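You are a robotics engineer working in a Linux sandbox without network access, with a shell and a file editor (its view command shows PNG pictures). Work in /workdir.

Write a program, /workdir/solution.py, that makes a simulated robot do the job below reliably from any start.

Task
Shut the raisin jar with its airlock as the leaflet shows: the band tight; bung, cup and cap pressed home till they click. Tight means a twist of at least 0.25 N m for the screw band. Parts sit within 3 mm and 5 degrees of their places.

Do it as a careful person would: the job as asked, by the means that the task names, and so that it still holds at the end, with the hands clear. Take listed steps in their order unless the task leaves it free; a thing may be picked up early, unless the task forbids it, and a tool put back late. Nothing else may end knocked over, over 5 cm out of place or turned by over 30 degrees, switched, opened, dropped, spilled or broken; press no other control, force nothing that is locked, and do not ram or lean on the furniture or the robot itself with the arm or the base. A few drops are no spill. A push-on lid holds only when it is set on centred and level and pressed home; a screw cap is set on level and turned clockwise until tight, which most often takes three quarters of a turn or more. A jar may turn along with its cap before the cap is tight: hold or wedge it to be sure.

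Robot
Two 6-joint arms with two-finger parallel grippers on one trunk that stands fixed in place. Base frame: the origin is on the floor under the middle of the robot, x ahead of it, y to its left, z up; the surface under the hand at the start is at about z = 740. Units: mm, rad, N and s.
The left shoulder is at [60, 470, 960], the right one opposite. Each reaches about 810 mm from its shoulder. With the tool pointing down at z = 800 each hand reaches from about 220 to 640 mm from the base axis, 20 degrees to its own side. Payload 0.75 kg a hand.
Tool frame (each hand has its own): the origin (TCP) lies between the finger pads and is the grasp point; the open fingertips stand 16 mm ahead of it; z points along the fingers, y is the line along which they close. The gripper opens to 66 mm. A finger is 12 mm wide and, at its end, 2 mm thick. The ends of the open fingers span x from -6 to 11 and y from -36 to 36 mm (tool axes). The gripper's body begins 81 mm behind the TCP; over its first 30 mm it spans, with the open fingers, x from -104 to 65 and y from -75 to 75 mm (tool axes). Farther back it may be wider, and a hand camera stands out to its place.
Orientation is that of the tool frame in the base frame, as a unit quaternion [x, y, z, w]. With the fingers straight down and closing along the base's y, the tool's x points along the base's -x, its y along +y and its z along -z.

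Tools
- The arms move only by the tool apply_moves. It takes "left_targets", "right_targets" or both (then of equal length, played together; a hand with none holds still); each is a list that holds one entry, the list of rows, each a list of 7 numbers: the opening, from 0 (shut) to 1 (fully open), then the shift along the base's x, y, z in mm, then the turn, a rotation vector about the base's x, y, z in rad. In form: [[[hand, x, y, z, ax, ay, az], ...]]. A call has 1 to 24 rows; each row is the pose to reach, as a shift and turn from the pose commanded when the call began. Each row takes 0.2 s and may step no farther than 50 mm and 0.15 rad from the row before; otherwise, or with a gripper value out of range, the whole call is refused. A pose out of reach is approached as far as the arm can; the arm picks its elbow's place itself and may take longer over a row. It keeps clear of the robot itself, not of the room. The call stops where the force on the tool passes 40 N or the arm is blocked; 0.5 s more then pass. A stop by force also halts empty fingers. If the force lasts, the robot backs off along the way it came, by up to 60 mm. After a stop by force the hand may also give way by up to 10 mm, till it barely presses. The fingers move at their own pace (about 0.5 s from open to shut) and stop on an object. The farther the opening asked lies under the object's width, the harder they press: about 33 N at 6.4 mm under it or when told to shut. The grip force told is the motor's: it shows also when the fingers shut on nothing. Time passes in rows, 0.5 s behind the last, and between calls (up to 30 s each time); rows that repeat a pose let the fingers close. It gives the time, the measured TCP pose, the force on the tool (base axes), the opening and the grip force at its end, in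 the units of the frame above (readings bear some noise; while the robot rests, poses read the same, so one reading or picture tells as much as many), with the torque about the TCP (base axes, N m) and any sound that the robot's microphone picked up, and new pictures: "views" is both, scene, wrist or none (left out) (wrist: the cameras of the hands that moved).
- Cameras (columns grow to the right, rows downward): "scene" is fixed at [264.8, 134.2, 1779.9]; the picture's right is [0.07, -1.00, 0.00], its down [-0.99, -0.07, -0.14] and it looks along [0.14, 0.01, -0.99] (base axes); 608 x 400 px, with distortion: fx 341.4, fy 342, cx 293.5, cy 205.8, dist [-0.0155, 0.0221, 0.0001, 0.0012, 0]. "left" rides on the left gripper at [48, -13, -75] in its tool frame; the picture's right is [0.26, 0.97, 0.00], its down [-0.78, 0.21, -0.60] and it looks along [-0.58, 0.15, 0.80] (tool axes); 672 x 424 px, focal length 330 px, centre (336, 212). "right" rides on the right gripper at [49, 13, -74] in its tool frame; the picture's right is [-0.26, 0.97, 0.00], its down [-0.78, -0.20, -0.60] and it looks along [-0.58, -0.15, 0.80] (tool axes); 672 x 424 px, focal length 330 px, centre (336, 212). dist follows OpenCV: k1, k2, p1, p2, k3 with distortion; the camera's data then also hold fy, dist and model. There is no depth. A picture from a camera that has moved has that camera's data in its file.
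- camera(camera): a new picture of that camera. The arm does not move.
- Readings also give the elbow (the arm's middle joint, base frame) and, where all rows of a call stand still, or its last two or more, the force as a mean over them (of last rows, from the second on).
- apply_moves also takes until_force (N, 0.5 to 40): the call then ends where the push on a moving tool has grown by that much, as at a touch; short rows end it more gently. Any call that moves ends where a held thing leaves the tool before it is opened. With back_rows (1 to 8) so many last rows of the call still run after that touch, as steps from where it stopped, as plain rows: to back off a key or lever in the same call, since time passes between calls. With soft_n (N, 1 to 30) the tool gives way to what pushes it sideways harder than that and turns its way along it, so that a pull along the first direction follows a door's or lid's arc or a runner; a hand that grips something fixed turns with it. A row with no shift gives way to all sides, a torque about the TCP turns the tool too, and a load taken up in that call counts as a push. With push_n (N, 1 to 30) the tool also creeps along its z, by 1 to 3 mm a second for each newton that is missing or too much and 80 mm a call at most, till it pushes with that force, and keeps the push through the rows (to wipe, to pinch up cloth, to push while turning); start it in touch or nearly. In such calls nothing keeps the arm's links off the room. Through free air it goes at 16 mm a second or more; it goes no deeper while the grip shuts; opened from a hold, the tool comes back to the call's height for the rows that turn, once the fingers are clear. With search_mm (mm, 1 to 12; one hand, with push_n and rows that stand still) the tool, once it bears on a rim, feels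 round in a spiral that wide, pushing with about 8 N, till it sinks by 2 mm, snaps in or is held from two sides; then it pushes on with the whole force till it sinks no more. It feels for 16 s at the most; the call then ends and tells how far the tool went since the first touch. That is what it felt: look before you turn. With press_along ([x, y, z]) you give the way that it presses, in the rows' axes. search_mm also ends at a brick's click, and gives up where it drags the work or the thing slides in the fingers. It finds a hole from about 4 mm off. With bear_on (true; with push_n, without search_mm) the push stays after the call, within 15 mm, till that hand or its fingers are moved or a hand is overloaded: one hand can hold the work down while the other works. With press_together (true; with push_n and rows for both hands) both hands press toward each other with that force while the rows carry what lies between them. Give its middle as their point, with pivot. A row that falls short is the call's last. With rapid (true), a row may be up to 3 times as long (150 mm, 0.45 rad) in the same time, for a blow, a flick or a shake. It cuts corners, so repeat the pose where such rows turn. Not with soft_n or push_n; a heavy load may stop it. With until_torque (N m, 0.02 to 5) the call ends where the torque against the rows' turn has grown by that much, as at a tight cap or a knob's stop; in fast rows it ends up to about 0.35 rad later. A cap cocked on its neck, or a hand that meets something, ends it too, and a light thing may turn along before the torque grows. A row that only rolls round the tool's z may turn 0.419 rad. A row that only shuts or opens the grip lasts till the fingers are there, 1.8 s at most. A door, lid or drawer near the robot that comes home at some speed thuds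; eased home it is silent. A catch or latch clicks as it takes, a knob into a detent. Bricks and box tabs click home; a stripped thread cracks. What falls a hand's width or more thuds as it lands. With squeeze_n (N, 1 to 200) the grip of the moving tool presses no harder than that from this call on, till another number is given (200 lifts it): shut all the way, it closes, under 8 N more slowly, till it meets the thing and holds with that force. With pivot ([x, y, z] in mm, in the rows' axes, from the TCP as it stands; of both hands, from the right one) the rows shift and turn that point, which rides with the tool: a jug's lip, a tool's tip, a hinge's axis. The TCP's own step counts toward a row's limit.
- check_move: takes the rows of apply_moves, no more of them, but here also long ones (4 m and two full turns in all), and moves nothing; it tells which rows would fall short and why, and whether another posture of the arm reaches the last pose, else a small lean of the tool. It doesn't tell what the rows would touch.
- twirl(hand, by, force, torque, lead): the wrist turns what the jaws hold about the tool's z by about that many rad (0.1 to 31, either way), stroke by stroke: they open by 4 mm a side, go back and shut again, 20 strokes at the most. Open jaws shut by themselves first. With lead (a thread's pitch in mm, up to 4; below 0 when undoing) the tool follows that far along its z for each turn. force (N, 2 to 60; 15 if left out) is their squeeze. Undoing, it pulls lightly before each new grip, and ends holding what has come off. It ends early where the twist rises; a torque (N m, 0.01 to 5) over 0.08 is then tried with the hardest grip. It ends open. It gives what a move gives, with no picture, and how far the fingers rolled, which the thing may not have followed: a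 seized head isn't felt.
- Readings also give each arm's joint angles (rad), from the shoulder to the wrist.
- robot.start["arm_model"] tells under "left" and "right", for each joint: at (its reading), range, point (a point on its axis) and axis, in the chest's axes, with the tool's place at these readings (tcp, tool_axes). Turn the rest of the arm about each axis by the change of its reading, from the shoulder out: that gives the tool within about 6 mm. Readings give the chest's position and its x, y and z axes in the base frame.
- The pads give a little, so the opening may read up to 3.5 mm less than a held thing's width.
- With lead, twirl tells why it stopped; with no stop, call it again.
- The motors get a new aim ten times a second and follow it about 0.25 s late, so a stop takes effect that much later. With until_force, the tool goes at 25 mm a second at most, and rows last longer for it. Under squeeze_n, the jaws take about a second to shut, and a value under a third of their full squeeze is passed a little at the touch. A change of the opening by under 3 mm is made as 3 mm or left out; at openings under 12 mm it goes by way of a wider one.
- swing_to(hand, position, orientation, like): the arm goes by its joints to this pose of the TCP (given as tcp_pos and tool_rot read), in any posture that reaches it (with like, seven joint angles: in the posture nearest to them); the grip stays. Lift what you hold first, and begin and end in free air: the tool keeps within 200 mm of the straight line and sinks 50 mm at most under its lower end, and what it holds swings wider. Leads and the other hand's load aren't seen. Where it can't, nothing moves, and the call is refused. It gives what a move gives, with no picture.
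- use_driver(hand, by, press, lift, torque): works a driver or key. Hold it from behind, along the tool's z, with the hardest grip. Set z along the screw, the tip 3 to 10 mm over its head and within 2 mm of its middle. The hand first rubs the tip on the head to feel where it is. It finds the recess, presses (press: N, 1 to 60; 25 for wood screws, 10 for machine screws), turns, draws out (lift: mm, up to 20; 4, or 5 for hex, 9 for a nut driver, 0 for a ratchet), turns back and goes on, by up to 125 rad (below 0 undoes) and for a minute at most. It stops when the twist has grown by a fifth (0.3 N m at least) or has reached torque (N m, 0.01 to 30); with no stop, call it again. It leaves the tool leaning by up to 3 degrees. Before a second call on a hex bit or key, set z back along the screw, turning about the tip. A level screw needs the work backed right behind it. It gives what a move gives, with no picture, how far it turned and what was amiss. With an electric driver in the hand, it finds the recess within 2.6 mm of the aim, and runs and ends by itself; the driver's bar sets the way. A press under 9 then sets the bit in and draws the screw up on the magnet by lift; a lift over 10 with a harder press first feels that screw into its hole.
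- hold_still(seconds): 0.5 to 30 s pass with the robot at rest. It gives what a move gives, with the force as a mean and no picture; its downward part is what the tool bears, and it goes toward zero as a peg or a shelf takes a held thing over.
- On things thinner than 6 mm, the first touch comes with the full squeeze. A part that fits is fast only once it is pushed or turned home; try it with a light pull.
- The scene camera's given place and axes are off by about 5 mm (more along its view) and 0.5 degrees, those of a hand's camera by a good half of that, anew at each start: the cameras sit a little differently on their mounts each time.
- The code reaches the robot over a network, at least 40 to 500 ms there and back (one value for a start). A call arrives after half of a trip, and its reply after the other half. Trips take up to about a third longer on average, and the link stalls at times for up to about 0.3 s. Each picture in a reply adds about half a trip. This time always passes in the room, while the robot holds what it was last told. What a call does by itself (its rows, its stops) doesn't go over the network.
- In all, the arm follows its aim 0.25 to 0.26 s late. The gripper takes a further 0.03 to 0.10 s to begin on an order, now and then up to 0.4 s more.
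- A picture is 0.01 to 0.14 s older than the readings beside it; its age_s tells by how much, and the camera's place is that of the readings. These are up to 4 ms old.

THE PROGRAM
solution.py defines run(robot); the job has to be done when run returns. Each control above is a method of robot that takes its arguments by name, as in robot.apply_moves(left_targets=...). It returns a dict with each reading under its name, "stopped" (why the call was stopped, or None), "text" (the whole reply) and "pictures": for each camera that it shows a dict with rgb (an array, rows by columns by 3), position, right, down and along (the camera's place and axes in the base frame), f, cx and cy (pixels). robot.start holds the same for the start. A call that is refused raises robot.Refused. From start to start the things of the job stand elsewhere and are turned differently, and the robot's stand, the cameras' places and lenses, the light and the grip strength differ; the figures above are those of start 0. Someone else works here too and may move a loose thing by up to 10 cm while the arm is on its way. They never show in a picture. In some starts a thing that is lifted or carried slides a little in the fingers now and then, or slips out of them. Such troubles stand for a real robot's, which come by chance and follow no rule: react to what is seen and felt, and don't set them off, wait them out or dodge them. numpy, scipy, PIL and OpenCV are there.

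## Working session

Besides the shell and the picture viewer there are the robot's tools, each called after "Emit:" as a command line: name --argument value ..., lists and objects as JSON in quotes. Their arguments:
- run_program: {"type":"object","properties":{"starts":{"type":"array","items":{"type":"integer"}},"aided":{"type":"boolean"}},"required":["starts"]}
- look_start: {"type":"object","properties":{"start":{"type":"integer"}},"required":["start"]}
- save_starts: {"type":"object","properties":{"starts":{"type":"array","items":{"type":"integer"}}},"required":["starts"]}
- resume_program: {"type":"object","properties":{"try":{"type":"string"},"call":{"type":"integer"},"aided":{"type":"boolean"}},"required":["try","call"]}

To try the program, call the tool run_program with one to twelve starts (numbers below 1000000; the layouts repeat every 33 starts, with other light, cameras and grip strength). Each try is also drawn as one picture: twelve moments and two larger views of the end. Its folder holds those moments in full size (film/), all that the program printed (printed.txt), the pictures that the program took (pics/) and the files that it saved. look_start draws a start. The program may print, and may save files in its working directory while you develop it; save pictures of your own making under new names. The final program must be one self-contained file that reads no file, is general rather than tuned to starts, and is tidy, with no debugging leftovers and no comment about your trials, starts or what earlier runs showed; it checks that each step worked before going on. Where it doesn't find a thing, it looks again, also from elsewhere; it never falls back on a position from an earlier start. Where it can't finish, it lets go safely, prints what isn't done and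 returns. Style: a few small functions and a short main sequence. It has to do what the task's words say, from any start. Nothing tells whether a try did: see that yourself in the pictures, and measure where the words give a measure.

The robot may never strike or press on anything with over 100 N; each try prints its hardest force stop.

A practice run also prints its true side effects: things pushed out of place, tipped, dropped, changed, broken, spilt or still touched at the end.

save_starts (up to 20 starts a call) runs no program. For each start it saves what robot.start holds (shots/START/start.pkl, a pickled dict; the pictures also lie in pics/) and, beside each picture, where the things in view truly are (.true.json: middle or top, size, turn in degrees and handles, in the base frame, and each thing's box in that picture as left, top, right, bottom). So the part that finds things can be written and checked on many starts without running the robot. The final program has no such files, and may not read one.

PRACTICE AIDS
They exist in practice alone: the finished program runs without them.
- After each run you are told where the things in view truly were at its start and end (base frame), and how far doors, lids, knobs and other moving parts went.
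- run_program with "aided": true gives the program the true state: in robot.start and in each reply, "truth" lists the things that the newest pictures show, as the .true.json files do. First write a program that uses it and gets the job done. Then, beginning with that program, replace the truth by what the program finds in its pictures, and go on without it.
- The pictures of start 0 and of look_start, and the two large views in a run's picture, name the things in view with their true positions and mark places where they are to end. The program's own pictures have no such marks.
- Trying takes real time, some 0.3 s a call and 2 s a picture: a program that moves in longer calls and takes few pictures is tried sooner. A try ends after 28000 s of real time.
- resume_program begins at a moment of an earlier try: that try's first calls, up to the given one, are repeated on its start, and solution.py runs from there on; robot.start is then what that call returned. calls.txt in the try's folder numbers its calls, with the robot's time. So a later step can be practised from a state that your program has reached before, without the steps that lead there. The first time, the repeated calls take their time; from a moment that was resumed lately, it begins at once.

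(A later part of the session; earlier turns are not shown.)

```bash
cd /workdir && cat src/a_*.py src/b_*.py src/c_*.py
```

```text
from collections import namedtuple
from copy import copy
from functools import cached_property
from heapq import heappop, heappush

import cv2
import numpy as np
from scipy.linalg import block_diag
from scipy.spatial import cKDTree
from scipy.spatial.transform import Rotation as Rot

UP = np.array([0., 0, 1])
TABLE = 740.
SHOULDER = {'left': np.array([60., 470, 960]), 'right': np.array([60., -470, 960])}
UPPER, FORE, HAND = np.hypot(60, 300), 300., 200.
JAWS = 66.


class Setback(Exception):
    """A step didn't work, and has to be begun again."""


def unit(v):
    v = np.asarray(v, float)
    return v / np.maximum(np.linalg.norm(v, axis=-1, keepdims=True), 1e-9)


def turn(vector):
    return Rot.from_rotvec(vector).as_matrix()


def rotvec(R):
    return Rot.from_matrix(R).as_rotvec()


def rz(a):
    c, s = np.cos(a), np.sin(a)
    return np.array([[c, -s, 0], [s, c, 0], [0, 0, 1]])


def ry(a):
    c, s = np.cos(a), np.sin(a)
    return np.array([[c, 0, s], [0, 1, 0], [-s, 0, c]])


def between(a, b):
    """The shortest rotation that takes direction a to direction b."""
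    return turn(unit(np.cross(a, b)) * np.arccos(np.clip(a @ b, -1, 1)))


def tool_rot(heading, tilt=0.):
    """Fingers down, leaning out along the heading by tilt, with the camera behind them."""
    return rz(heading) @ ry(np.pi - tilt)


def bearing(side, p):
    return np.arctan2(p[1] - SHOULDER[side][1], p[0] - SHOULDER[side][0])


def fk(side, q):
    fore = rz(q[0]) @ ry(q[1] + q[2])
    R = fore @ rz(q[3]) @ ry(q[4]) @ rz(q[5])
    return SHOULDER[side] + UPPER * (rz(q[0]) @ ry(q[1]))[:, 2] + FORE * fore[:, 2] + HAND * R[:, 2], R


def ik(side, p, R):
    w = p - HAND * R[:, 2] - SHOULDER[side]
    bend = np.arccos(np.clip((w @ w - UPPER ** 2 - FORE ** 2) / (2 * UPPER * FORE), -1, 1))
    waist = np.arctan2(w[1], w[0])
    lift = np.arctan2(np.hypot(w[0], w[1]), w[2]) - np.arctan2(FORE * np.sin(bend), UPPER + FORE * np.cos(bend))
    M = (rz(waist) @ ry(lift + bend)).T @ R
    s = 1 if M[0, 2] >= 0 else -1
    return np.array([waist, lift, bend, np.arctan2(s * M[1, 2], s * M[0, 2]),
                     s * np.arccos(np.clip(M[2, 2], -1, 1)), np.arctan2(s * M[2, 1], -s * M[2, 0])])


class Arm:
    """One arm. `pos` and `rot` are read from it, `aim` is the pose it was last told to take."""
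    RUN_UP = np.array([.018, .038, .025, .022, -.022, .022])
    USUAL_LAG = np.array([-.005, .008, .006, -.003, .003, -.003])
    STIFFNESS = np.array([150e3, 216e3, 200e3, 60e3, 89e3, 20e3])

    def __init__(self, robot, side):
        self.robot, self.side, self.opening, self.lag, self.clicked = robot, side, 1., self.USUAL_LAG, False
        self.mirror = -1 if side == 'left' else 1
        self.note(robot.start)
        self.aim, self.adrift, self.settled = (self.pos, self.rot), True, self.pos

    def note(self, reply):
        self.pos = np.array(reply[self.side + '_tcp_pos'])
        self.rot = Rot.from_quat(reply[self.side + '_tool_rot']).as_matrix()
        self.width = reply[self.side + '_gripper_width']
        self.twist = -self.rot[:, 2] @ reply[self.side + '_torque']
        self.clicked |= any(sound in str(reply.get('heard')) for sound in ('snap', 'click'))
        return reply

    def play(self, poses, **how):
        p0, R0 = self.aim
        rows = [[self.opening, *map(float, p - p0), *map(float, rotvec(R @ R0.T))] for p, R in poses]
        reply = self.note(self.robot.apply_moves(**{self.side + '_targets': [rows]}, **how))
        if np.linalg.norm(self.pos - poses[-1][0]) > 60:
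            reply['stopped'] = reply['stopped'] or 'the arm fell short'
        self.aim = (self.pos, self.rot) if reply['stopped'] else poses[-1]
        self.adrift = self.adrift or bool(reply['stopped'])
        return reply

    def follow(self, poses, step=40.):
        path = [self.aim]
        for p, R in poses:
            p0, R0 = path[-1]
            swing = rotvec(R @ R0.T)
            n = int(max(np.linalg.norm(p - p0) / step, np.linalg.norm(swing) / .14)) + 1
            path += [(p0 + (p - p0) * i / n, turn(swing * i / n) @ R0) for i in range(1, n + 1)]
        for i in range(1, len(path), 24):
            if why := self.play(path[i:i + 24])['stopped']:
                raise Setback(why.split(';')[0])

    def shift(self, by, step=12.):
        self.follow([(self.aim[0] + by, self.aim[1])], step)

    def advance(self, by, give=4.5):
        """Move so far in short steps, or till the hand falls behind its aim by `give` mm, as at a touch. Gives the way left."""
        goal, way, lead = self.pos + by, unit(by), self.aim[0] - self.pos
        while True:
            left, lag = (goal - self.pos) @ way, (self.aim[0] - self.pos - lead) @ way
            if left < .8:
                return 0.
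            if lag > give:
                self.shift((1 - lag) * way)
                return left
            self.shift(min(left, give + 1.5 - lag) * way + .5 * (goal - self.pos - left * way), 3.5)

    def jaws(self, width, **how):
        self.opening = float(np.clip(width / JAWS, 0, 1))
        self.play([self.aim], **how)

    def swing(self, p, R):
        q = ik(self.side, p, R) * [self.mirror, 1, 1, self.mirror, 1, self.mirror] + np.array([0, -1, 1, 0, 0, 0]) * np.arctan2(60, 300)
        reply = self.note(self.robot.swing_to(hand=self.side, position=p.tolist(), orientation=Rot.from_matrix(R).as_quat().tolist(), like=np.insert(q, 2, 0).tolist()))
        self.aim, self.adrift = (self.pos, self.rot) if reply['stopped'] else (p, R), bool(reply['stopped'])
        if reply['stopped']:
            raise Setback(reply['stopped'].split(';')[0])

    def settle(self, p, R, within=.8, tries=3):
        """Come down to a pose with every joint running the same way each time, so that its friction cancels."""
        for _ in range(tries):
            q = ik(self.side, p, R) - self.lag
            if self.adrift:
                self.swing(*fk(self.side, q - self.RUN_UP))
            self.follow([fk(self.side, q - share * self.RUN_UP) for share in (1, 1, .6, .3, .1, 0)])
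            lag = np.clip(ik(self.side, self.pos, self.rot) - q, self.USUAL_LAG - .03, self.USUAL_LAG + .03)
            self.lag = self.lag + (lag - self.lag) * (.5 if np.linalg.norm(p - self.settled) < 25 else .9)
            self.settled = p
            if np.linalg.norm((p - self.pos) * [1, 1, .3]) < within:
                break

    def pressing(self, p, R, force):
        """The aim with which the soft joints push with this force when the tool is held at p, R."""
        q = ik(self.side, p, R)
        levers = np.array([(fk(self.side, q + 1e-4 * e)[0] - fk(self.side, q)[0]) * 1e4 for e in np.eye(6)])
        return fk(self.side, q + levers @ force / self.STIFFNESS)


Pose = namedtuple('Pose', 'pos axis quality', defaults=(UP, 0.))
Shape = namedtuple('Shape', 'tubes rings domes', defaults=([], []))
Part = namedtuple('Part', 'radius height colour patches tubes seat gloss', defaults=([], 0., .25))
PARTS = {
    'jar': Part(40, 100, (-.64, .02, .09), [(28, 80), (30, 40)]),
    'weight': Part(21, 23, (-.12, -.32, .12), [(8, 11), (16, 10)], [(0, 20.8, .5, 10.4), (0, 7.8, 11, 22.5)], 92),
    'seal': Part(27, 9, (-.29, .41, -.3), [(23, 8)], [(19.4, 22.1, .7, 6), (19.1, 26.7, 6, 9.3)], 112),
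    'disc': Part(27, 14, (.18, -.08, .16), [(17, 9), (23, 8)], [(8.6, 18.5, .6, 6), (8, 26.9, 6.1, 9.1), (9.1, 13, 9.2, 21.1)], 115),
    'band': Part(31, 21, (-.3, .06, -.36), [(25.5, 20), (27, 12)], [(28, 30.4, -.3, 18), (19.8, 30.1, 17.8, 21)], 106.5, .42),
    'bung': Part(13, 19, (-.87, -.07, .17), [(8, 15), (5, 8)], [(4.3, 7.7, 1.2, 10.5), (5.5, 12.9, 10.7, 19.3)], 126.5),
    'cup': Part(44, 28, (.04, -.125, .2), [(9, 16)], [(0, 4.1, 1.2, 15), (0, 7.4, 15, 22), (0, 15.9, 28.2, 50.1), (13.4, 15.9, 51, 76)], 131),
    'bell': Part(10, 30, (-.28, -.66, .55), [(5, 24), (5, 10)], [(0, 9.6, .4, 29.5)], 173),
    'cap': Part(19.5, 12, (-.5, .78, .13), [(6, 11), (14, 9)], [(0, 19.2, .3, 11.8)], 198.5),
    'block': Part(24, 20, (-.5, .16, -.05), [(10, 20), (19, 12)], [(4.1, 23.9, .4, 20)])}
GLASS = [[(40.3, 40), (40.4, 84), (38, 90.5), (34.2, 98.3)], [(37.4, 40), (37.6, 83), (31, 96.5)]]


def jar_shape(mounted):
    """The jar with the parts that are on it."""
    tubes = [(ri, ro, lo + PARTS[n].seat, hi + PARTS[n].seat) for n in mounted if n not in ('weight', 'bell') for ri, ro, lo, hi in PARTS[n].tubes]
    mouth, raisins = [(23.2, 118, 1.9)], [(12.9, 92, np.pi), (15.8, 91.5, np.pi)]
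    return Shape(tubes, [] if tubes else mouth if mounted else mouth + raisins, GLASS)


class View:
    """One picture and the camera that took it."""

    def __init__(self, picture, shift=0.):
        self.rgb, self.f, self.mid = picture['rgb'], picture['f'], np.array([picture['cx'], picture['cy']]) - .5
        if 'dist' in picture:
            lens = [np.array([[self.f, 0, self.mid[0]], [0, fy, self.mid[1]], [0, 0, 1]]) for fy in (picture['fy'], self.f)]
            self.rgb = cv2.undistort(self.rgb, lens[0], np.array(picture['dist']), None, lens[1])
        self.axes = Rot.from_matrix([picture['right'], picture['down'], picture['along']]).as_matrix()
        self.eye = np.array(picture['position']) + shift
        self.log = cv2.GaussianBlur(np.log(self.rgb.astype(np.float32) + 20), (0, 0), .8)
        self.open = np.zeros(self.rgb.shape[:2], np.uint8)
        self.open[4:-4, 4:-4] = 1
        self.solids = []

    @cached_property
    def edge_maps(self):
        """How clear an edge lies at each open pixel, for twelve directions across it."""
        gx, gy = cv2.Sobel(self.log, -1, 1, 0, scale=1 / 8), cv2.Sobel(self.log, -1, 0, 1, scale=1 / 8)
        c, s = (cv2.GaussianBlur(g.sum(2), (0, 0), .8) for g in (gx * gx - gy * gy, 2 * gx * gy))
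        e = np.sqrt(np.maximum([c * np.float32(np.cos(a)) + s * np.float32(np.sin(a)) for a in np.arange(12) * np.pi / 6], 0))
        return e / (e + .03) * self.open

    def project(self, P):
        q = (P - self.eye) @ self.axes.T
        return q[..., :2] / np.maximum(q[..., 2:], 1) * self.f + self.mid

    def ray(self, pixel):
        return unit(np.r_[(pixel - self.mid) / self.f, 1] @ self.axes)

    def at(self, image, pixels):
        u = np.clip(np.rint(pixels), 0, np.array(image.shape[1::-1]) - 1).astype(int)
        return image[u[..., 1], u[..., 0]]

    def cover(self, P):
        hull = cv2.convexHull(np.int32(self.project(P)))
        cv2.fillConvexPoly(self.open, hull, 0)
        cv2.polylines(self.open, [hull], True, 0, 7)

    def tint(self, places):
        """Work out each pixel's brightness, redness and blueness against the table's, as it shows at these places."""
        pixels = self.project(places)
        seen = self.at(self.open, pixels) > 0
        d = self.log - np.median(self.at(self.log, pixels)[seen] if seen.sum() > 20 else self.log[self.open > 0], 0)
        self.tints = np.dstack([d.mean(2), d[..., 0] - d[..., 1], d[..., 2] - d[..., 1]])
        return self


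def table_grid(xs, ys, step):
    x, y = np.meshgrid(np.arange(*xs, step), np.arange(*ys, step))
    return np.stack([x, y, np.full(x.shape, TABLE)], -1).reshape(-1, 3)
```

```bash
cd /workdir && cat src/d_*.py src/e_*.py src/f_*.py src/g_*.py
```

```text
def circle(r, z=0., n=16):
    a = np.linspace(0, 2 * np.pi, n, endpoint=False)
    return np.c_[r * np.cos(a), r * np.sin(a), np.full(n, z)]


def likeness(tints, colour, gloss, loose=1.):
    """How well tints match a colour whose brightness varies by `gloss`."""
    spread = np.r_[gloss, loose * (.04 + .17 * np.abs(colour[1:]) + .05 * np.hypot(*colour[1:]))]
    return np.exp(-.5 * (((tints - colour) / spread) ** 2).sum(-1))


def bare(tints):
    """How much each pixel looks like the bare table, lit or in shade."""
    return likeness(tints, np.zeros(3), .5)


def shows(view, name, pose):
    """Whether the top of a part in this pose has the part's colour. The cup has none."""
    inner, outer, _, top = PARTS[name].tubes[-1]
    pixels = view.project(pose.pos + circle((inner + outer) / 2, top) @ between(UP, pose.axis).T)
    return name == 'cup' or likeness(view.at(view.tints, pixels), PARTS[name].colour, .6, 1.7) @ view.at(view.open, pixels) > .5 * view.at(view.open, pixels).sum()


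def spot(view, part, places, weights, filled=None):
    """Which of these places on the table looks most like the part: (score, its middle's place, its stem's heading)."""
    cup = part is PARTS['cup']
    like, table = likeness(view.tints, part.colour, part.gloss) * view.open, np.where(view.open, bare(view.tints), .5)
    seen = lambda image, offsets: view.at(image, view.project(places[:, None] + offsets)).mean(1)
    inside, best = np.vstack([circle(r, z) for r, z in part.patches]), (0., places[0], 0.)
    weights = weights * seen(view.open, [UP * part.height / 2])
    likely = np.argsort(-seen(like, inside) * weights)[:3000]
    places, weights = places[likely], weights[likely]
    if filled is not None:
        weights = weights * (1 - seen(table, filled))
    for heading in np.radians(np.arange(0, 360, 12)) if cup else [0.]:
        rings = [circle(part.radius + gap) for gap in (3.5, 8)]
        if cup:
            inside, rings = CUP_INSIDE @ rz(heading).T, [(CUP_AROUND * grow) @ rz(heading).T for grow in (1, 1.2)]
        behind = UP * part.height * (unit((places - view.eye) * [1, 1, 0]) @ unit(rings[0]).T > .1)[..., None]
        score = weights * seen(like, inside) * (1 - seen(like, rings[0] + behind)) ** 2 * (.1 + seen(table, rings[1] + behind))
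        if score.max() > best[0]:
            best = score.max(), places[score.argmax()], heading
    return best


CUP_INSIDE = np.array([(x, y, 16) for x in (-19, -8, 8, 19) for y in (-11, 0, 11)] + [(x, 0, 16) for x in (29, 35, 41, 47)])
CUP_AROUND = np.array([(x, s * y, 0) for x, y in ((-28, 5), (-28, 13), (-19, 20), (-4, 20), (9, 20), (22, 20), (35, 13), (46, 10), (57, 3)) for s in (-1, 1)])


def hidden(P, eye, tubes, pose, grow=-.15):
    """Which points the tubes hide from the eye."""
    z0, dz = (eye - pose.pos) @ pose.axis, (P - eye) @ pose.axis + 1e-9
    a, d = eye - pose.pos - z0 * pose.axis, P - eye - dz[:, None] * pose.axis
    nearest, out = -(d @ a) / ((d * d).sum(1) + 1e-9), np.zeros(len(P), bool)
    radius = lambda t: np.linalg.norm(a + d * t[:, None], axis=1)
    for inner, outer, low, high in tubes:
        t0, t1 = np.sort([(low - grow - z0) / dz, (high + grow - z0) / dz], 0)
        t0, t1 = np.maximum(t0, 0), np.minimum(t1, 1)
        out |= (t0 < t1) & (radius(np.clip(nearest, t0, t1)) < outer + grow) & (np.maximum(radius(t0), radius(t1)) > inner - grow)
    return out


def outline(view, shape, pose, gap=1.6):
    """The points of a round thing's edges that the camera sees, and the edges' directions there."""
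    height = (view.eye - pose.pos) @ pose.axis
    near = view.eye - pose.pos - height * pose.axis
    distance, near = np.linalg.norm(near), unit(near)
    across, P, T = np.cross(pose.axis, near), [], []

    def add(r, z, a, upright=False):
        r, z, a = (v[:, None] for v in np.broadcast_arrays(r, z, a))
        P.append(pose.pos + z * pose.axis + r * (np.cos(a) * near + np.sin(a) * across))
        T.append(pose.axis + 0 * a if upright else np.cos(a) * across - np.sin(a) * near)

    for r, z, span in shape.rings + [(r, z, np.pi) for ri, ro, lo, hi in shape.tubes for r, z in ((ro, hi), (ro, lo), (ri, hi))]:
        add(r, z, np.linspace(-span, span, int(2 * span * r / gap), endpoint=False))
    for r, lo, hi in [tube[1:] for tube in shape.tubes] + [(*dome[0], dome[1][1]) for dome in shape.domes]:
        for side in (1, -1) if distance > 1.2 * r else ():
            add(r, np.arange(lo + gap, hi - gap / 2, 1.5 * gap), side * np.arccos(r / distance), True)
    for dome in map(np.array, shape.domes):
        a = np.linspace(-np.pi, np.pi, int(240 / gap))
        i = ((dome[:, :1] - distance * np.cos(a)) / (height - dome[:, 1:])).argmax(0)
        add(*dome[i[i > 0]].T, a[i > 0])
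    P, T = np.vstack(P), np.vstack(T)
    keep = ~hidden(P, view.eye, shape.tubes, pose) & (view.at(view.open, view.project(P)) > 0)
    for tubes, other in view.solids:
        keep &= ~hidden(P, view.eye, tubes, other, 1.)
    return P[keep], T[keep]


def normals(view, P, T):
    u = view.project(P)
    return u, unit(view.project(P + .05 * T) - u) @ [[0, 1], [-1, 0]]


def lattice(steps, spread):
    """The points of a lattice with these steps (rows) that lie within twice the spread (rows), and how far out each lies."""
    n = (2 * np.linalg.norm(spread @ np.linalg.inv(steps), axis=0)).astype(int)
    points = np.stack(np.meshgrid(*(np.arange(-k, k + 1) for k in n)), -1).reshape(-1, 3) @ steps
    out = ((points @ np.linalg.inv(spread)) ** 2).sum(1) / 4
    return points[out <= 1], out[out <= 1]


def search(view, P, T, guess, shifts, tilts):
    """The few poses near the guess that lay its edge points best on the picture's edges."""
    n, middle = normals(view, P, T)[1], P.mean(0)
    maps, (rows, columns) = view.edge_maps.ravel(), view.open.shape
    way = np.rint(np.arctan2(n[:, 1], n[:, 0]) * 12 / np.pi).astype(np.int32) % 12
    step = 2 * np.linalg.norm(middle - view.eye) / view.f
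    shifts, far = lattice(np.diag([step, step, 4 * step]) @ between(UP, unit(view.eye - middle)).T, shifts)
    tilts, steep = lattice(np.diag([.035, .035, 9]) @ between(UP, guess.axis).T, tilts)
    moved, scores = np.float32(shifts @ view.axes.T).T[..., None], []
    for tilt, cost in zip(tilts, steep):
        x, y, z = np.float32((middle + (P - middle) @ turn(tilt).T - view.eye) @ view.axes.T).T[:, None] + moved
        u, v = (np.clip(w * view.f / z + float(mid + .5), 0, size - 1).astype(np.int32) for w, mid, size in zip((x, y), view.mid, (columns, rows)))
        scores.append(maps[(way * rows + v) * columns + u].mean(1) - .015 * (far + cost))
    scores, poses = np.array(scores), []
    while len(poses) < 6 and scores.max() > 0:
        i, j = np.unravel_index(scores.argmax(), scores.shape)
        poses.append(Pose(middle + shifts[j] + turn(tilts[i]) @ (guess.pos - middle), turn(tilts[i]) @ guess.axis))
        scores[np.ix_(np.linalg.norm(tilts - tilts[i], axis=1) < .055, np.linalg.norm(shifts - shifts[j], axis=1) < 3.5)] = 0
    return poses


def nearest_edge(view, u, n, reach):
    """How far along each normal the nearest clear edge lies, and how clear it is."""
    along = np.arange(-2 * reach - 1, 2 * reach + 1.1, .5)
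    at = np.float32(u[:, None] + n[:, None] * along[:, None])
    colours = cv2.remap(view.log, at[..., 0], at[..., 1], cv2.INTER_LINEAR, borderMode=cv2.BORDER_REPLICATE)
    e, along = np.linalg.norm(colours[:, 2:] - colours[:, :-2], axis=2), along[2:-2]
    a, b, c = e[:, :-2], e[:, 1:-1], e[:, 2:]
    i = (((b >= a) & (b >= c)) * b / (b + .05) * np.exp(-.5 * (along / reach) ** 2)).argmax(1)
    a, b, c = (v[np.arange(len(u)), i] for v in (a, b, c))
    return along[i] + .25 * np.clip((a - c) / (a - 2 * b + c - 1e-9), -1, 1), b * b / (b * b + .03 ** 2)


def refine(view, edges, pose, guess, lever, prior):
    """Draw the edges onto the picture's. The pose's quality is the share that fits, less what it strays from the guess."""
    for window in (3, 2.5, 2, 2, 1.5, 1.5, 1.2, 1.2):
        P, T = edges(pose)
        if len(P) < 15:
            return guess._replace(quality=0.)
        (u, n), middle = normals(view, P, T), pose.pos + lever * pose.axis
        d, clear = nearest_edge(view, u, n, window)
        moves = [*np.eye(3), *(np.cross(e, P - middle) for e in np.eye(3))]
        J = np.array([((view.project(P + 1e-3 * m) - u) * n).sum(1) * 1e3 for m in moves]).T
        back, x = np.r_[guess.pos + lever * guess.axis - middle, np.cross(pose.axis, guess.axis)], np.zeros(6)
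        for _ in range(4):
            w = clear * view.at(view.open, u) / (1 + ((d - J @ x) * 2.5 / window) ** 2) ** 2
            x = np.linalg.solve(J.T @ (J * w[:, None]) + prior, J.T @ (w * d) + prior @ back)
        axis = turn(x[3:]) @ pose.axis
        pose = Pose(middle + x[:3] - lever * axis, axis, (w.sum() - .15 * back @ prior @ back) / max(len(P), 55))
    return pose


def align(view, edges, guess, off, lean, frame=np.eye(3)):
    """Fit a thing's edges(pose) to the picture. The guess is good to `off` mm along and `lean` rad about the frame's axes."""
    P, T = edges(guess)
    if len(P) < 15:
        return guess._replace(quality=0.)
    shifts, tilts = (frame * off).T, (frame * lean).T
    prior = 7 * np.linalg.inv(block_diag(shifts.T @ shifts, tilts.T @ tilts))
    starts = search(view, P[::len(P) // 130 + 1], T[::len(P) // 130 + 1], guess, shifts, tilts)
    lever = (P.mean(0) - guess.pos) @ guess.axis
    return max((refine(view, edges, pose, guess, lever, prior) for pose in starts + [guess]), key=lambda pose: pose.quality)


def fit(view, shape, guess, off, lean, frame=np.eye(3)):
    return align(view, lambda pose: outline(view, shape, pose), guess, off, lean, frame)


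def fit_wider(view, shape, guess, bounds, enough, frame=np.eye(3)):
    """Fit within ever wider bounds (off, lean) till the fit is good enough."""
    best = fit(view, shape, guess, *bounds[0], frame)
    for off, lean in bounds[1:]:
        if best.quality < enough and (pose := fit(view, shape, guess, off, lean, frame)).quality > best.quality + .03:
            best = pose
    return best


FINGER = np.array([[7.5, 0, 16], [-2.2, 0, 16], [7.5, 2.6, 16], [-28.9, 7.3, -60], [23.3, 34.2, -60], [23.3, 7.3, -60], [-28.9, 34.2, -60]])


class Hand(Arm):
    """An arm with its camera. `up` is where the true vertical lies in its readings."""

    def __init__(self, robot, side):
        super().__init__(robot, side)
        view = View(robot.start['pictures'][side])
        self.mount = self.rot.T @ (view.eye - self.pos), view.axes @ self.rot
        self.askew, self.plumb, self.floor, self.held = np.zeros(3), UP, TABLE, None
        self.rest = np.array([300., -560 * self.mirror, 1040]), tool_rot(-.3 * self.mirror, .3)

    def up_at(self, p):
        return rz(bearing(self.side, p)) @ self.plumb

    @property
    def up(self):
        return self.up_at(self.pos)

    def learn(self, pose, trust=.8):
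        """Take note of the vertical and the table's height from a thing that stands on it."""
        self.plumb = unit(trust * rz(-bearing(self.side, self.pos)) @ pose.axis + (1 - trust) * self.plumb)
        self.floor += trust * (pose.pos[2] - self.floor)

    def expect(self, place, height=0.):
        """How a thing that stands at this place on the table will show in the readings."""
        up = self.up_at(place)
        return Pose(np.r_[place[:2], self.floor] + height * (UP - up), up)

    def fingers(self):
        return [((FINGER + [0, self.width / 2, 0]) * [1, s, 1]) @ self.rot.T + self.pos for s in (1, -1)]

    def look(self, fingers=False):
        view = View(self.robot.camera(camera=self.side)['pictures'][self.side])
        self.rot = view.axes.T @ self.mount[1]
        self.pos = view.eye - self.rot @ self.mount[0]
        view.eye = view.eye + self.rot @ self.askew
        for finger in [] if fingers else self.fingers():
            view.cover(finger)
        return view

    def calibrate(self):
        """See from the fingers' edges how far the camera sits off its given place."""
        view = self.look(fingers=True)
        lines = [(f[a], f[b], t) for f in self.fingers() for a, b, ts in (
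            (0, 1, np.linspace(.2, .8, 10)), (1, 3, np.linspace(.03, .675, 30)), (2, 4, np.linspace(.025, .3, 20))) for t in ts]
        P, T = np.array([a + (b - a) * t for a, b, t in lines]), unit([b - a for a, b, t in lines])
        found = align(view, lambda pose: (P + pose.pos - self.pos, T), Pose(self.pos), 6, 1e-5)
        if found.quality > .4:
            self.askew = self.askew + self.rot.T @ (self.pos - found.pos)
        return found.quality > .4

    def local(self, pose):
        return pose._replace(pos=self.rot.T @ (pose.pos - self.pos), axis=self.rot.T @ pose.axis)

    def world(self, pose):
        return pose._replace(pos=self.pos + self.rot @ pose.pos, axis=self.rot @ pose.axis)


def box(x0, x1, y0, y1, z0, z1):
    axes = [np.linspace(a, b, int((b - a) / 16) + 2) for a, b in ((x0, x1), (y0, y1), (z0, z1))]
    P = np.stack(np.meshgrid(*axes), -1).reshape(-1, 3)
    return P[((P == P.min(0)) | (P == P.max(0))).any(1)]


BODY = np.vstack([box(-35, 35, -75, 75, -125, -76), box(-104, -35, -35, 35, -125, -80),
                  box(35, 70, -36, 36, -125, -68), box(-40, 40, -40, 40, -240, -125)])
FINGER_HULL = np.array([(x, y, z) for z, back, front, out in (
    (16, -2, 8, 2.6), (8, -5, 9, 6), (0, -8, 11, 9.3), (-10, -11, 13, 13.5), (-21, -15, 16, 18),
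    (-41, -23, 34, 30), (-58, -25, 34, 36), (-76, -25, 34, 42)) for x in (back, (back + front) / 2, front) for y in (0, out)])


def reachable(side, p, R):
    q = ik(side, p, R)
    return q[2] > .36 and q[1] < 1.4 and abs(q[3]) < 1.45 and .2 < abs(q[4]) < 1.75 and abs(q[5]) < 2.9


def clearance(side, p, R, width, posts):
    """The least gap between the arm and the upright posts (x, y, radius, top), the table, or a leaflet leaning behind."""
    q = ik(side, p, R)
    elbow, wrist = SHOULDER[side] + UPPER * (rz(q[0]) @ ry(q[1]))[:, 2], p - HAND * R[:, 2]
    finger, body = FINGER_HULL + [0, width / 2, 0], BODY @ R.T + p
    P = np.vstack([finger @ R.T + p, (finger * [1, -1, 1]) @ R.T + p, body, np.linspace(wrist, elbow, 12)])
    aside = np.hypot(P[:, :1] - posts[:, 0], P[:, 1:2] - posts[:, 1]) - posts[:, 2]
    gaps = np.maximum(aside, P[:, 2:] - posts[:, 3]).min(1)
    gaps[-12:] -= 45
    behind = max(580, p[0] + 25) + .72 * (body[:, 2] - TABLE) - body[:, 0]
    return min(gaps.min(), body[:, 2].min() - TABLE, behind.min() + 10)


def pose_cost(side, p, R, width, posts, above=30):
    """How awkward this tool pose is; infinite where it or the way down to it is out of reach or blocked."""
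    if not (reachable(side, p, R) and reachable(side, p + UP * above, R)):
        return np.inf
    gap, q = clearance(side, p, R, width, posts), ik(side, p, R)
    return max(0, 16 - gap) ** 2 * .05 + .3 * abs(q[5]) + .5 * abs(q[3]) + 3 * max(0, .6 - q[2]) + 20 * max(0, q[1] - 1.25) if gap > 3 else np.inf


def raised(side, p, R, z=0., most=1.3):
    """The pose over p at height z or more, leaning outward as far as the arm's reach asks."""
    p, across = np.r_[p[:2], max(z, p[2])], rz(bearing(side, p))[:, 1]
    for lean in np.arange(0, most, .05):
        q = ik(side, p, turn(-lean * across) @ R)
        if q[2] > .4 and q[1] < 1.39:
            return p, turn(-lean * across) @ R
    return p, R


def sweep(side, a, b):
    """Poses from a to b with the joints turning evenly."""
    qa, qb = ik(side, *a), ik(side, *b)
    n = int(np.max(abs(qb - qa) / [.06, .06, .1, .13, .13, .13])) + 1
    return [fk(side, q) for q in np.linspace(qa, qb, n + 1)]


def travel(hand, p, R, posts):
    """Go to a pose by the lowest way that passes well over everything. Only a swing gets the wrist bent the other way."""
    for z in np.arange(TABLE + 70, 1100, 25):
        path = sweep(hand.side, raised(hand.side, *hand.aim, z), raised(hand.side, p, R, z))
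        if all(clearance(hand.side, *pose, JAWS, posts) > 55 for pose in path):
            break
    if hand.adrift:
        hand.follow(path[:1])
        hand.swing(*path[0])
    joints = np.array([ik(hand.side, *pose) for pose in path])
    if joints[0, 4] * joints[-1, 4] < 0:
        i = np.argmax(abs(joints[:, 4]) < .3)
        hand.follow(path[:i + 1])
        hand.swing(*fk(hand.side, np.r_[joints[i, :4], .22 * np.sign(joints[-1, 4]), joints[i, 5]]))
        path = sweep(hand.side, hand.aim, path[-1])
    hand.follow(path + [(p + UP * 15, R)])
```

```bash
cd /workdir && cat src/h_*.py src/i_*.py
```

```text
def lying(name, place, heading, up=UP):
    """The pose of a part that rests at this place on the table."""
    stem = unit(np.cross(rz(heading)[:, 1], up))
    return Pose(place + 52 * stem + 16 * up, -stem) if name == 'cup' else Pose(place, up)


def centre(name, pose):
    return np.r_[(pose.pos + 52 * pose.axis * (name == 'cup'))[:2], TABLE]


def top_of(mounted):
    """The height of the jar with these parts on it."""
    return max([118] + [PARTS[n].seat + PARTS[n].tubes[-1][3] for n in mounted])


def distance(side, places):
    return np.linalg.norm((places - SHOULDER[side])[..., :2], axis=-1)


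def from_line(places, a, b):
    """How far places lie from the stretch between a and b."""
    t = np.clip(((places - a) * (b - a)).sum(-1) / (((b - a) ** 2).sum(-1) + 1e-9), 0, 1)
    return np.linalg.norm(places - a - t[..., None] * (b - a), axis=-1)


class Bench:
    """What is known of the table: where things lie, what is on the jar, and where the top is bare."""
    PLACES = table_grid((170, 780), (-420, 440), 3)
    CELLS = table_grid((130, 820), (-470, 490), 8)
    TRUNK = [163 - 1e5, 0, 1e5, 835]

    def __init__(self, robot):
        self.robot, self.hands = robot, [Hand(robot, side) for side in SHOULDER]
        self.things, self.mounted, self.site, self.first, self.nudged = {}, [], None, None, False
        self.misses, self.tried, self.doubted = {name: [] for name in PARTS}, [], []

    @property
    def screwer(self):
        return min(self.hands, key=lambda hand: distance(hand.side, self.things['jar'].pos))

    @property
    def clicked(self):
        return any(hand.clicked for hand in self.hands)

    def park(self):
        for hand in self.hands:
            if np.linalg.norm(hand.pos - hand.rest[0]) > 40:
                travel(hand, *hand.rest, self.posts())
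                hand.swing(*hand.rest)

    def survey(self):
        """Find everything that is still on the table. What else is seen there is clutter."""
        view = View(self.robot.camera(camera='scene')['pictures']['scene']).tint(table_grid((330, 620), (-200, 330), 6))
        self.first = self.first or view
        changed = cv2.dilate(np.uint8(cv2.blur(abs(view.tints - self.first.tints).max(2), (3, 3)) > .1), np.ones((5, 5)))
        taken = view.at(bare(view.tints) * view.open, view.project(self.CELLS)) < .2
        self.free = self.CELLS[~taken]
        for name in self.loose():
            self.stirred = view.at(changed | (view.open == 0), view.project(self.PLACES + UP * 8)) > 0
            self.notice(view, name)
            pose, top = self.things[name], top_of(self.mounted + self.doubted) if name == 'jar' else PARTS[name].height
            shade = view.eye + (centre(name, pose) + UP * top - view.eye) * (view.eye[2] - TABLE) / (view.eye[2] - TABLE - top)
            taken &= from_line(self.CELLS, centre(name, pose), shade) > PARTS[name].radius + 14
            if name == 'jar':
                view.cover(pose.pos + np.vstack([circle(26, 40), circle(28, 130), circle(14, top)]))
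        self.clutter = self.CELLS[taken]

    def look(self, hand):
        """A picture from a hand, with its colours set against the bare table's."""
        view = hand.look()
        return view.tint(self.free[~hidden(self.free, view.eye, [(0, 55, 0, 130)], self.things['jar'])])

    def loose(self):
        return [name for name in PARTS if name not in self.mounted]

    def doubt(self, name):
        """A part that is twice not seen on the jar has to be looked for on the table again."""
        self.doubted.append(name)
        if self.doubted.count(name) % 2 == 0:
            self.mounted.remove(name)

    def supposing(self, mounted, **places):
        other = copy(self)
        other.things, other.mounted = {**self.things, **{name: Pose(place) for name, place in places.items()}}, mounted
        return other

    def notice(self, view, name, least=0.):
        """Look for a thing in a picture: rather where it was or something has changed, and not where a close look has missed it twice."""
        known, looks, weights = self.things.get(name), [PARTS[name]], np.ones(len(self.PLACES))
        if known:
            weights = np.where(self.stirred | (np.linalg.norm(self.PLACES - centre(name, known), axis=1) < 25), 1, .5 if self.misses[name] else .2)
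            for other in set(self.loose()) - {name}:
                weights[np.linalg.norm(self.PLACES - centre(other, self.things[other]), axis=1) < 18] *= .5
        if len(self.misses[name]) > 1:
            weights *= cKDTree(self.misses[name]).query(self.PLACES, 2)[0][:, 1] > 18
        if name == 'jar':
            lids = [PARTS[lid] for lid in ('weight', 'seal', 'disc', 'band') if lid in self.mounted + self.doubted]
            looks += [looks[0]._replace(colour=lid.colour, gloss=lid.gloss, patches=[(r, z + lid.seat) for r, z in lid.patches]) for lid in lids]
        finds = [spot(view, look, self.PLACES, weights, circle(33, 70) if name == 'jar' else None) for look in looks[-3:]]
        score, place, heading = max(finds, key=lambda find: find[0])
        if score > least or not known:
            pose = lying(name, place, heading)
            if known and name == 'cup' and np.linalg.norm(place - centre(name, known)) < 25 and known.quality > 1:
                pose = lying(name, place, np.arctan2(-known.axis[1], -known.axis[0]))
                score = 2
            self.things[name] = pose._replace(quality=score)

    def posts(self, but=None):
        """What stands in the way, as upright posts (x, y, radius, top)."""
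        rows, top = [], top_of(self.mounted)
        for name in set(self.loose()) & set(self.things) - {but}:
            pose = self.things[name]
            if name == 'jar':
                tiers = [(0, 41, 98), (0, 31, min(top, 133)), (0, 20, top)]
            else:
                tiers = [(10, 9, 24), (38, 17, 32), (64, 17, 32)] if name == 'cup' else [(0, PARTS[name].radius, PARTS[name].tubes[-1][3])]
            rows += [[*(pose.pos + z * pose.axis)[:2], r, TABLE + h] for z, r, h in tiers]
        if but:
            near = np.linalg.norm(self.clutter - centre(but, self.things[but]), axis=1) < min(PARTS[but].radius + 45, 70)
            rows += [[x, y, 3, TABLE + 18] for x, y, _ in self.clutter[near]]
        return np.array(rows + [self.TRUNK])

    def room(self, places, ignore=()):
        """How far each place lies from the nearest thing on the table, but for those named."""
        gaps = [np.linalg.norm(places - centre(n, self.things[n]), axis=1) - PARTS[n].radius for n in self.loose() if n not in ignore]
        return np.min(gaps + [cKDTree(self.clutter).query(places)[0]], 0)


Grip = namedtuple('Grip', 'height width opening release squeeze point', defaults=(0, 0, 0, 0, (2, 0, 14)))
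GRIPS = {'jar': Grip(111, 53.3, 66, 66, 200), 'weight': Grip(16, 14.6, 40, 24, 20), 'seal': Grip(4.5, 7.6, 24, 15, 15, (2, -22.5, 14)),
         'disc': Grip(15, 24.9, 46, 40, 20), 'band': Grip(10, 60.2, 66, 66, 200, (0, 0, 14)), 'bung': Grip(16, 22.5, 46, 40, 10),
         'cup': Grip(48, 30, 54, 46, 15, (2, 0, 9)), 'bell': Grip(24, 18.5, 40, 26, 15), 'cap': Grip(6, 37, 60, 54, 15),
         'block': Grip(13, 47.5, 66, 60, 20)}
BY_MOUTH, BY_STEM = GRIPS['cup']._replace(height=66), Grip(13, 11, 26, 26, 15, (2.6, 0, 11))
Grasp = namedtuple('Grasp', 'hand grip rot held')
SPINS = np.radians(np.arange(0, 360, 15))


def shape_of(bench, name):
    return jar_shape(bench.mounted) if name == 'jar' else Shape(PARTS[name].tubes)


def grip_point(hand, grip):
    return grip.point * np.array([1, -hand.mirror, 1])


def grip_at(hand, grip, pose, R):
    """Where the TCP has to be to grip a part so. Leaning fingers reach farther round a standing part; by a lying one they stay off the table."""
    p = pose.pos + grip.height * pose.axis - R @ grip_point(hand, grip)
    if abs(pose.axis[2]) > .5:
        lean = R[:, 2] - (R[:, 2] @ pose.axis) * pose.axis
        return p + 7 * lean + 4.5 * np.linalg.norm(lean) * pose.axis
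    tips = np.array([(x, y * (grip.opening / 2 + 2.6), 16) for x in (-2.2, 7.5) for y in (-1, 1)]) @ R.T + p
    return p + hand.up * max(0, -13 - ((tips - pose.pos) @ hand.up).min())


def squared(hand, grip, pose):
    """The pose, in the tool's frame, that a part takes when the fingers shut on it."""
    middle, axis = pose.pos + grip.height * pose.axis, unit(pose.axis * [1, 0, 1])
    middle[1] = grip_point(hand, grip)[1]
    return Pose(middle - grip.height * axis, axis)


def hover_at(hand, grip, pose, R):
    """Where the TCP has to be for the camera to have a good view of a part."""
    return pose.pos + (grip.height - 5) * pose.axis - R @ (grip_point(hand, grip) + [-8, 0, 52])


def tool_turns(name, pose):
    """The grips and turns of the tool that could take a part: (how awkward, grip, turn)."""
    tilts = np.radians([0, 8, 16, 24, 32, 39, 45, 50, 55, -8, -16, -24])
    if name != 'cup':
        return [(6 * abs(tilt) * (1 + (tilt < 0)), GRIPS[name], tool_rot(spin, tilt)) for tilt in tilts for spin in SPINS]
    heading, turns = np.arctan2(-pose.axis[1], -pose.axis[0]), []
    for R in (tool_rot(heading + flip + skew, tilt) for tilt in tilts for flip in (0, np.pi) for skew in (0, -.26, .26)):
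        lean, skew = R[:, 2] @ pose.axis, R[:, 1] @ pose.axis
        for roll in np.arange(-6, 7) * .15:
            awkward, rolled = 4 * abs(lean) + 5 * max(0, lean) + 4 * abs(roll) + 10 * abs(skew), turn(roll * pose.axis) @ R
            if abs(roll) < .5:
                turns += [(awkward + 30 * roll ** 2 + extra, grip, rolled) for extra, grip in ((0, GRIPS['cup']), (4, BY_MOUTH))]
            if lean > -.15:
                turns.append((awkward + 6, BY_STEM, rolled))
    return turns


def grasps(bench, name):
    """The ways to take a part off the table, the easiest first, and those that have failed later."""
    pose, posts, queue = bench.things[name], bench.posts(name), []
    for awkward, grip, R in tool_turns(name, pose):
        for hand in bench.hands:
            if distance(hand.side, pose.pos + grip.height * pose.axis - (HAND + 10) * R[:, 2]) < 630:
                heappush(queue, (awkward + .008 * distance(hand.side, bench.things['jar'].pos), len(queue), Grasp(hand, grip, R, None)))
    while queue:
        cost, i, (hand, grip, R, held) = heappop(queue)
        if held:
            yield Grasp(hand, grip, R, held)
            continue
        p = grip_at(hand, grip, pose, R)
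        cost += pose_cost(hand.side, p, R, grip.opening, posts) + 2 * sum(g.hand is hand and np.trace(g.rot.T @ R) > 2.85 for g in bench.tried)
        if cost < np.inf and (cost := cost + pose_cost(hand.side, hover_at(hand, grip, pose, R), R, grip.opening, posts, 15) / 2) < np.inf:
            heappush(queue, (cost, i, Grasp(hand, grip, R, squared(hand, grip, Pose(R.T @ (pose.pos - p), R.T @ pose.axis)))))


def kinds(grasps):
    """The first grasp of each kind: by one hand, with one grip and one lean."""
    seen = set()
    for grasp in grasps:
        kind = grasp.hand.side, grasp.grip, *grasp.held.axis.round(1)
        if kind not in seen:
            seen.add(kind)
            yield grasp


def best_spin(hand, held, R, target, width, posts, above=30):
    """The tool's best turn about the vertical for bringing the held part to the target, or None."""
    turns = [rz(spin) @ R for spin in SPINS]
    costs = [pose_cost(hand.side, target - R @ held.pos, R, width, posts, above) for R in turns]
    return turns[np.argmin(costs)] if min(costs) < np.inf else None


def sight(bench, hand, name):
    """The part's pose as the hand's camera sees it near its known place."""
    view, known, shape = hand.look(), bench.things[name], shape_of(bench, name)
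    guesses, lean = [hand.expect(centre(name, known), PARTS[name].height)], .055 if PARTS[name].radius > 19 else .03
    if name == 'cup':
        heading, lean = np.arctan2(known.axis[1], known.axis[0]), (.03, .03, .06)
        guesses = [lying(name, guesses[0].pos, heading + flip + off, hand.up) for flip in (0, np.pi) for off in (-.2, 0, .2)]
    pose = max((fit(view, shape, guess, (15, 15, 7), lean) for guess in guesses), key=lambda pose: pose.quality * len(outline(view, shape, pose)[0]))
    if pose.quality < .22:
        bench.misses[name].append(centre(name, known))
        raise Setback(f'the {name} is not where it seemed to be')
    if name != 'cup' and PARTS[name].radius > 19:
        hand.learn(pose)
    return pose


def check(hand, name, shape, pose, off):
    """See a thing again that was seen a moment ago."""
    pose = fit(hand.look(), shape, pose, off, .02)
    if pose.quality < .16:
        raise Setback(f'the {name} is no longer there')
    return pose


def reach_for(bench, hand, name, grip, pose, R, back):
    """Bring the open fingers round the part from so far back, and give its pose as last seen."""
    shape = shape_of(bench, name)
    for _ in range(3):
        hand.settle(grip_at(hand, grip, pose, R) + back, R, 1.2, 2)
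        pose = check(hand, name, shape, pose, 4)
        error = grip_at(hand, grip, pose, hand.rot) - hand.pos
        if np.linalg.norm(np.cross(error, unit(back))) < 1.8:
            break
    left = hand.advance(error, 6)
    if left > 2.5 and hand.advance(left * unit(error) + 3 * hand.up, 6) > 2.5:
        raise Setback(f'the fingers met something by the {name}')
    return check(hand, name, shape, pose, 1.5)


def holds(hand, grip):
    return abs(hand.width - grip.width) < 4


def shut_on(hand, name, grip):
    hand.jaws(0, squeeze_n=grip.squeeze)
    if not holds(hand, grip):
        hand.jaws(grip.opening)
        raise Setback(f'the fingers missed the {name}')


def take(bench, name, grasp, pose, R, back):
    hand, grip = grasp.hand, grasp.grip
    pose = hand.local(reach_for(bench, hand, name, grip, pose, R, back))
    shut_on(hand, name, grip)
    hand.held, hand.grasp = (name, squared(hand, grip, pose)), grasp


def pick(bench, name, grasp):
    """Take hold of a part that is on the table."""
    hand, grip, known = grasp.hand, grasp.grip, bench.things[name]
    hand.jaws(grip.opening)
    R = between(UP, hand.up_at(known.pos)) @ grasp.rot
    over = hover_at(hand, grip, known, R)
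    travel(hand, over, R, bench.posts())
    hand.settle(over, R, 3, 1)
    pose = sight(bench, hand, name)
    if name == 'cup':
        if pose.axis @ known.axis < .9:
            bench.things[name] = lying(name, centre(name, known), np.arctan2(-pose.axis[1], -pose.axis[0]))._replace(quality=2)
            raise Setback('the cup lies another way')
        R = between(known.axis, pose.axis) @ grasp.rot
    R = raised(hand.side, grip_at(hand, grip, pose, R), R, most=.16)[1]
    bench.tried.append(grasp)
    take(bench, name, grasp, pose, R, -26 * R[:, 2] if name == 'cup' else hand.up * (24 if name == 'band' else 13))
    bench.tried = []


def lower(hand, depth):
    """Go straight down by so much, or till the hand meets something."""
    hand.advance(-hand.up * depth)


def let_go(hand):
    hand.jaws(hand.grasp.grip.release)
    hand.held = None
    hand.shift(hand.up * 60)


def carry(bench, hand, R, target):
    """Lift the held part and bring it to the target, turned so."""
    name, held = hand.held
    hand.shift(hand.up * 45)
    travel(hand, target - R @ held.pos, R, bench.posts(name))
    hand.settle(target - R @ held.pos, R, 3, 1)
    if not holds(hand, hand.grasp.grip):
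        raise Setback(f'the {name} slipped out of the fingers')


def handy_places(bench, name, site):
    """Free places for a part, clear of the jar's way to its site and in easy reach from there, the handiest first."""
    places, side = table_grid((200, 640), (-400, 400), 20), min(SHOULDER, key=lambda side: distance(side, site))
    radius, way = PARTS[name].radius, np.linalg.norm(places - centre(name, bench.things[name]), axis=1)
    room, lane = bench.room(places, [name]) - radius, from_line(places, bench.things['jar'].pos, site) - radius
    cost = way + 4 * np.maximum(distance(side, places) - 550, 0) + 10 * np.maximum(35 - room, 0) + 5 * np.maximum(115 - lane, 0)
    good = (room > 15) & (lane > 75) & (way > 50) & (distance(side, places) > 280)
    return places[good][np.argsort(cost[good])]


def landing(bench, name, grasp, places):
    """The first of the places where a part held so can be put down: (the tool's turn, the part's position) or None."""
    level, posts = between(grasp.rot[:, 1], unit(grasp.rot[:, 1] * [1, 1, 0])) @ grasp.rot, bench.posts(name)
    middle = grasp.held.pos + 52 * (name == 'cup') * grasp.held.axis
    for place in places[distance(grasp.hand.side, places) < 580 + 200 * np.hypot(*level[:2, 2])][:40]:
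        place = place + 16 * (name == 'cup') * UP
        R = best_spin(grasp.hand, Pose(middle), level, place, grasp.grip.release, posts)
        if R is not None:
            return R, place + R @ (grasp.held.pos - middle)


def put_down(bench, hand, R, target):
    name, held = hand.held
    carry(bench, hand, R, target + UP * 25)
    lower(hand, 50)
    bench.things[name] = Pose(target, R @ held.axis, 2)
    let_go(hand)


def slide(bench, name, grasp, place):
    """Move a thing to a place without turning it."""
    hand, way = grasp.hand, place - bench.things[name].pos
    pick(bench, name, grasp)
    for by in hand.up * 38, between(UP, hand.up) @ way, hand.up * -15:
        hand.shift(by, 8)
    lower(hand, 50)
    bench.things[name] = Pose(place)
    let_go(hand)


def hold_for(bench, name, place, holds):
    """The first of these grasps by which a thing can be slid to the place, or None."""
    return next((g for g in holds if pose_cost(g.hand.side, place - g.rot @ g.held.pos, g.rot, JAWS, bench.posts(name)) < np.inf), None)


def make_way(bench, name, site):
    """Move what keeps the hands from a part. The block may only go a little way, and only once."""
    for other in set(bench.loose()) - {name, 'jar', 'block'}:
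        if any(grasps(bench.supposing(bench.mounted, **{other: np.zeros(3)}), name)) and any(grasps(bench, other)):
            return set_aside(bench, other, site)
    places, holds = bench.things['block'].pos + circle(38, n=8), list(kinds(grasps(bench, 'block')))
    for place in [] if bench.nudged else places[bench.room(places, ['block']) > 32]:
        if (grasp := hold_for(bench, 'block', place, holds)) and any(grasps(bench.supposing(bench.mounted, block=place), name)):
            slide(bench, 'block', grasp, place)
            bench.nudged = True
            return
    raise Setback(f'the {name} cannot be reached')


def set_aside(bench, name, site):
    """Move a part to a handy place."""
    places = handy_places(bench, name, site)
    if not any(grasps(bench, name)):
        return make_way(bench, name, site)
    for grasp in kinds(grasps(bench, name)):
        if way := landing(bench, name, grasp, places):
            pick(bench, name, grasp)
            return put_down(bench, grasp.hand, *way)
    raise Setback(f'there is no place for the {name}')
```

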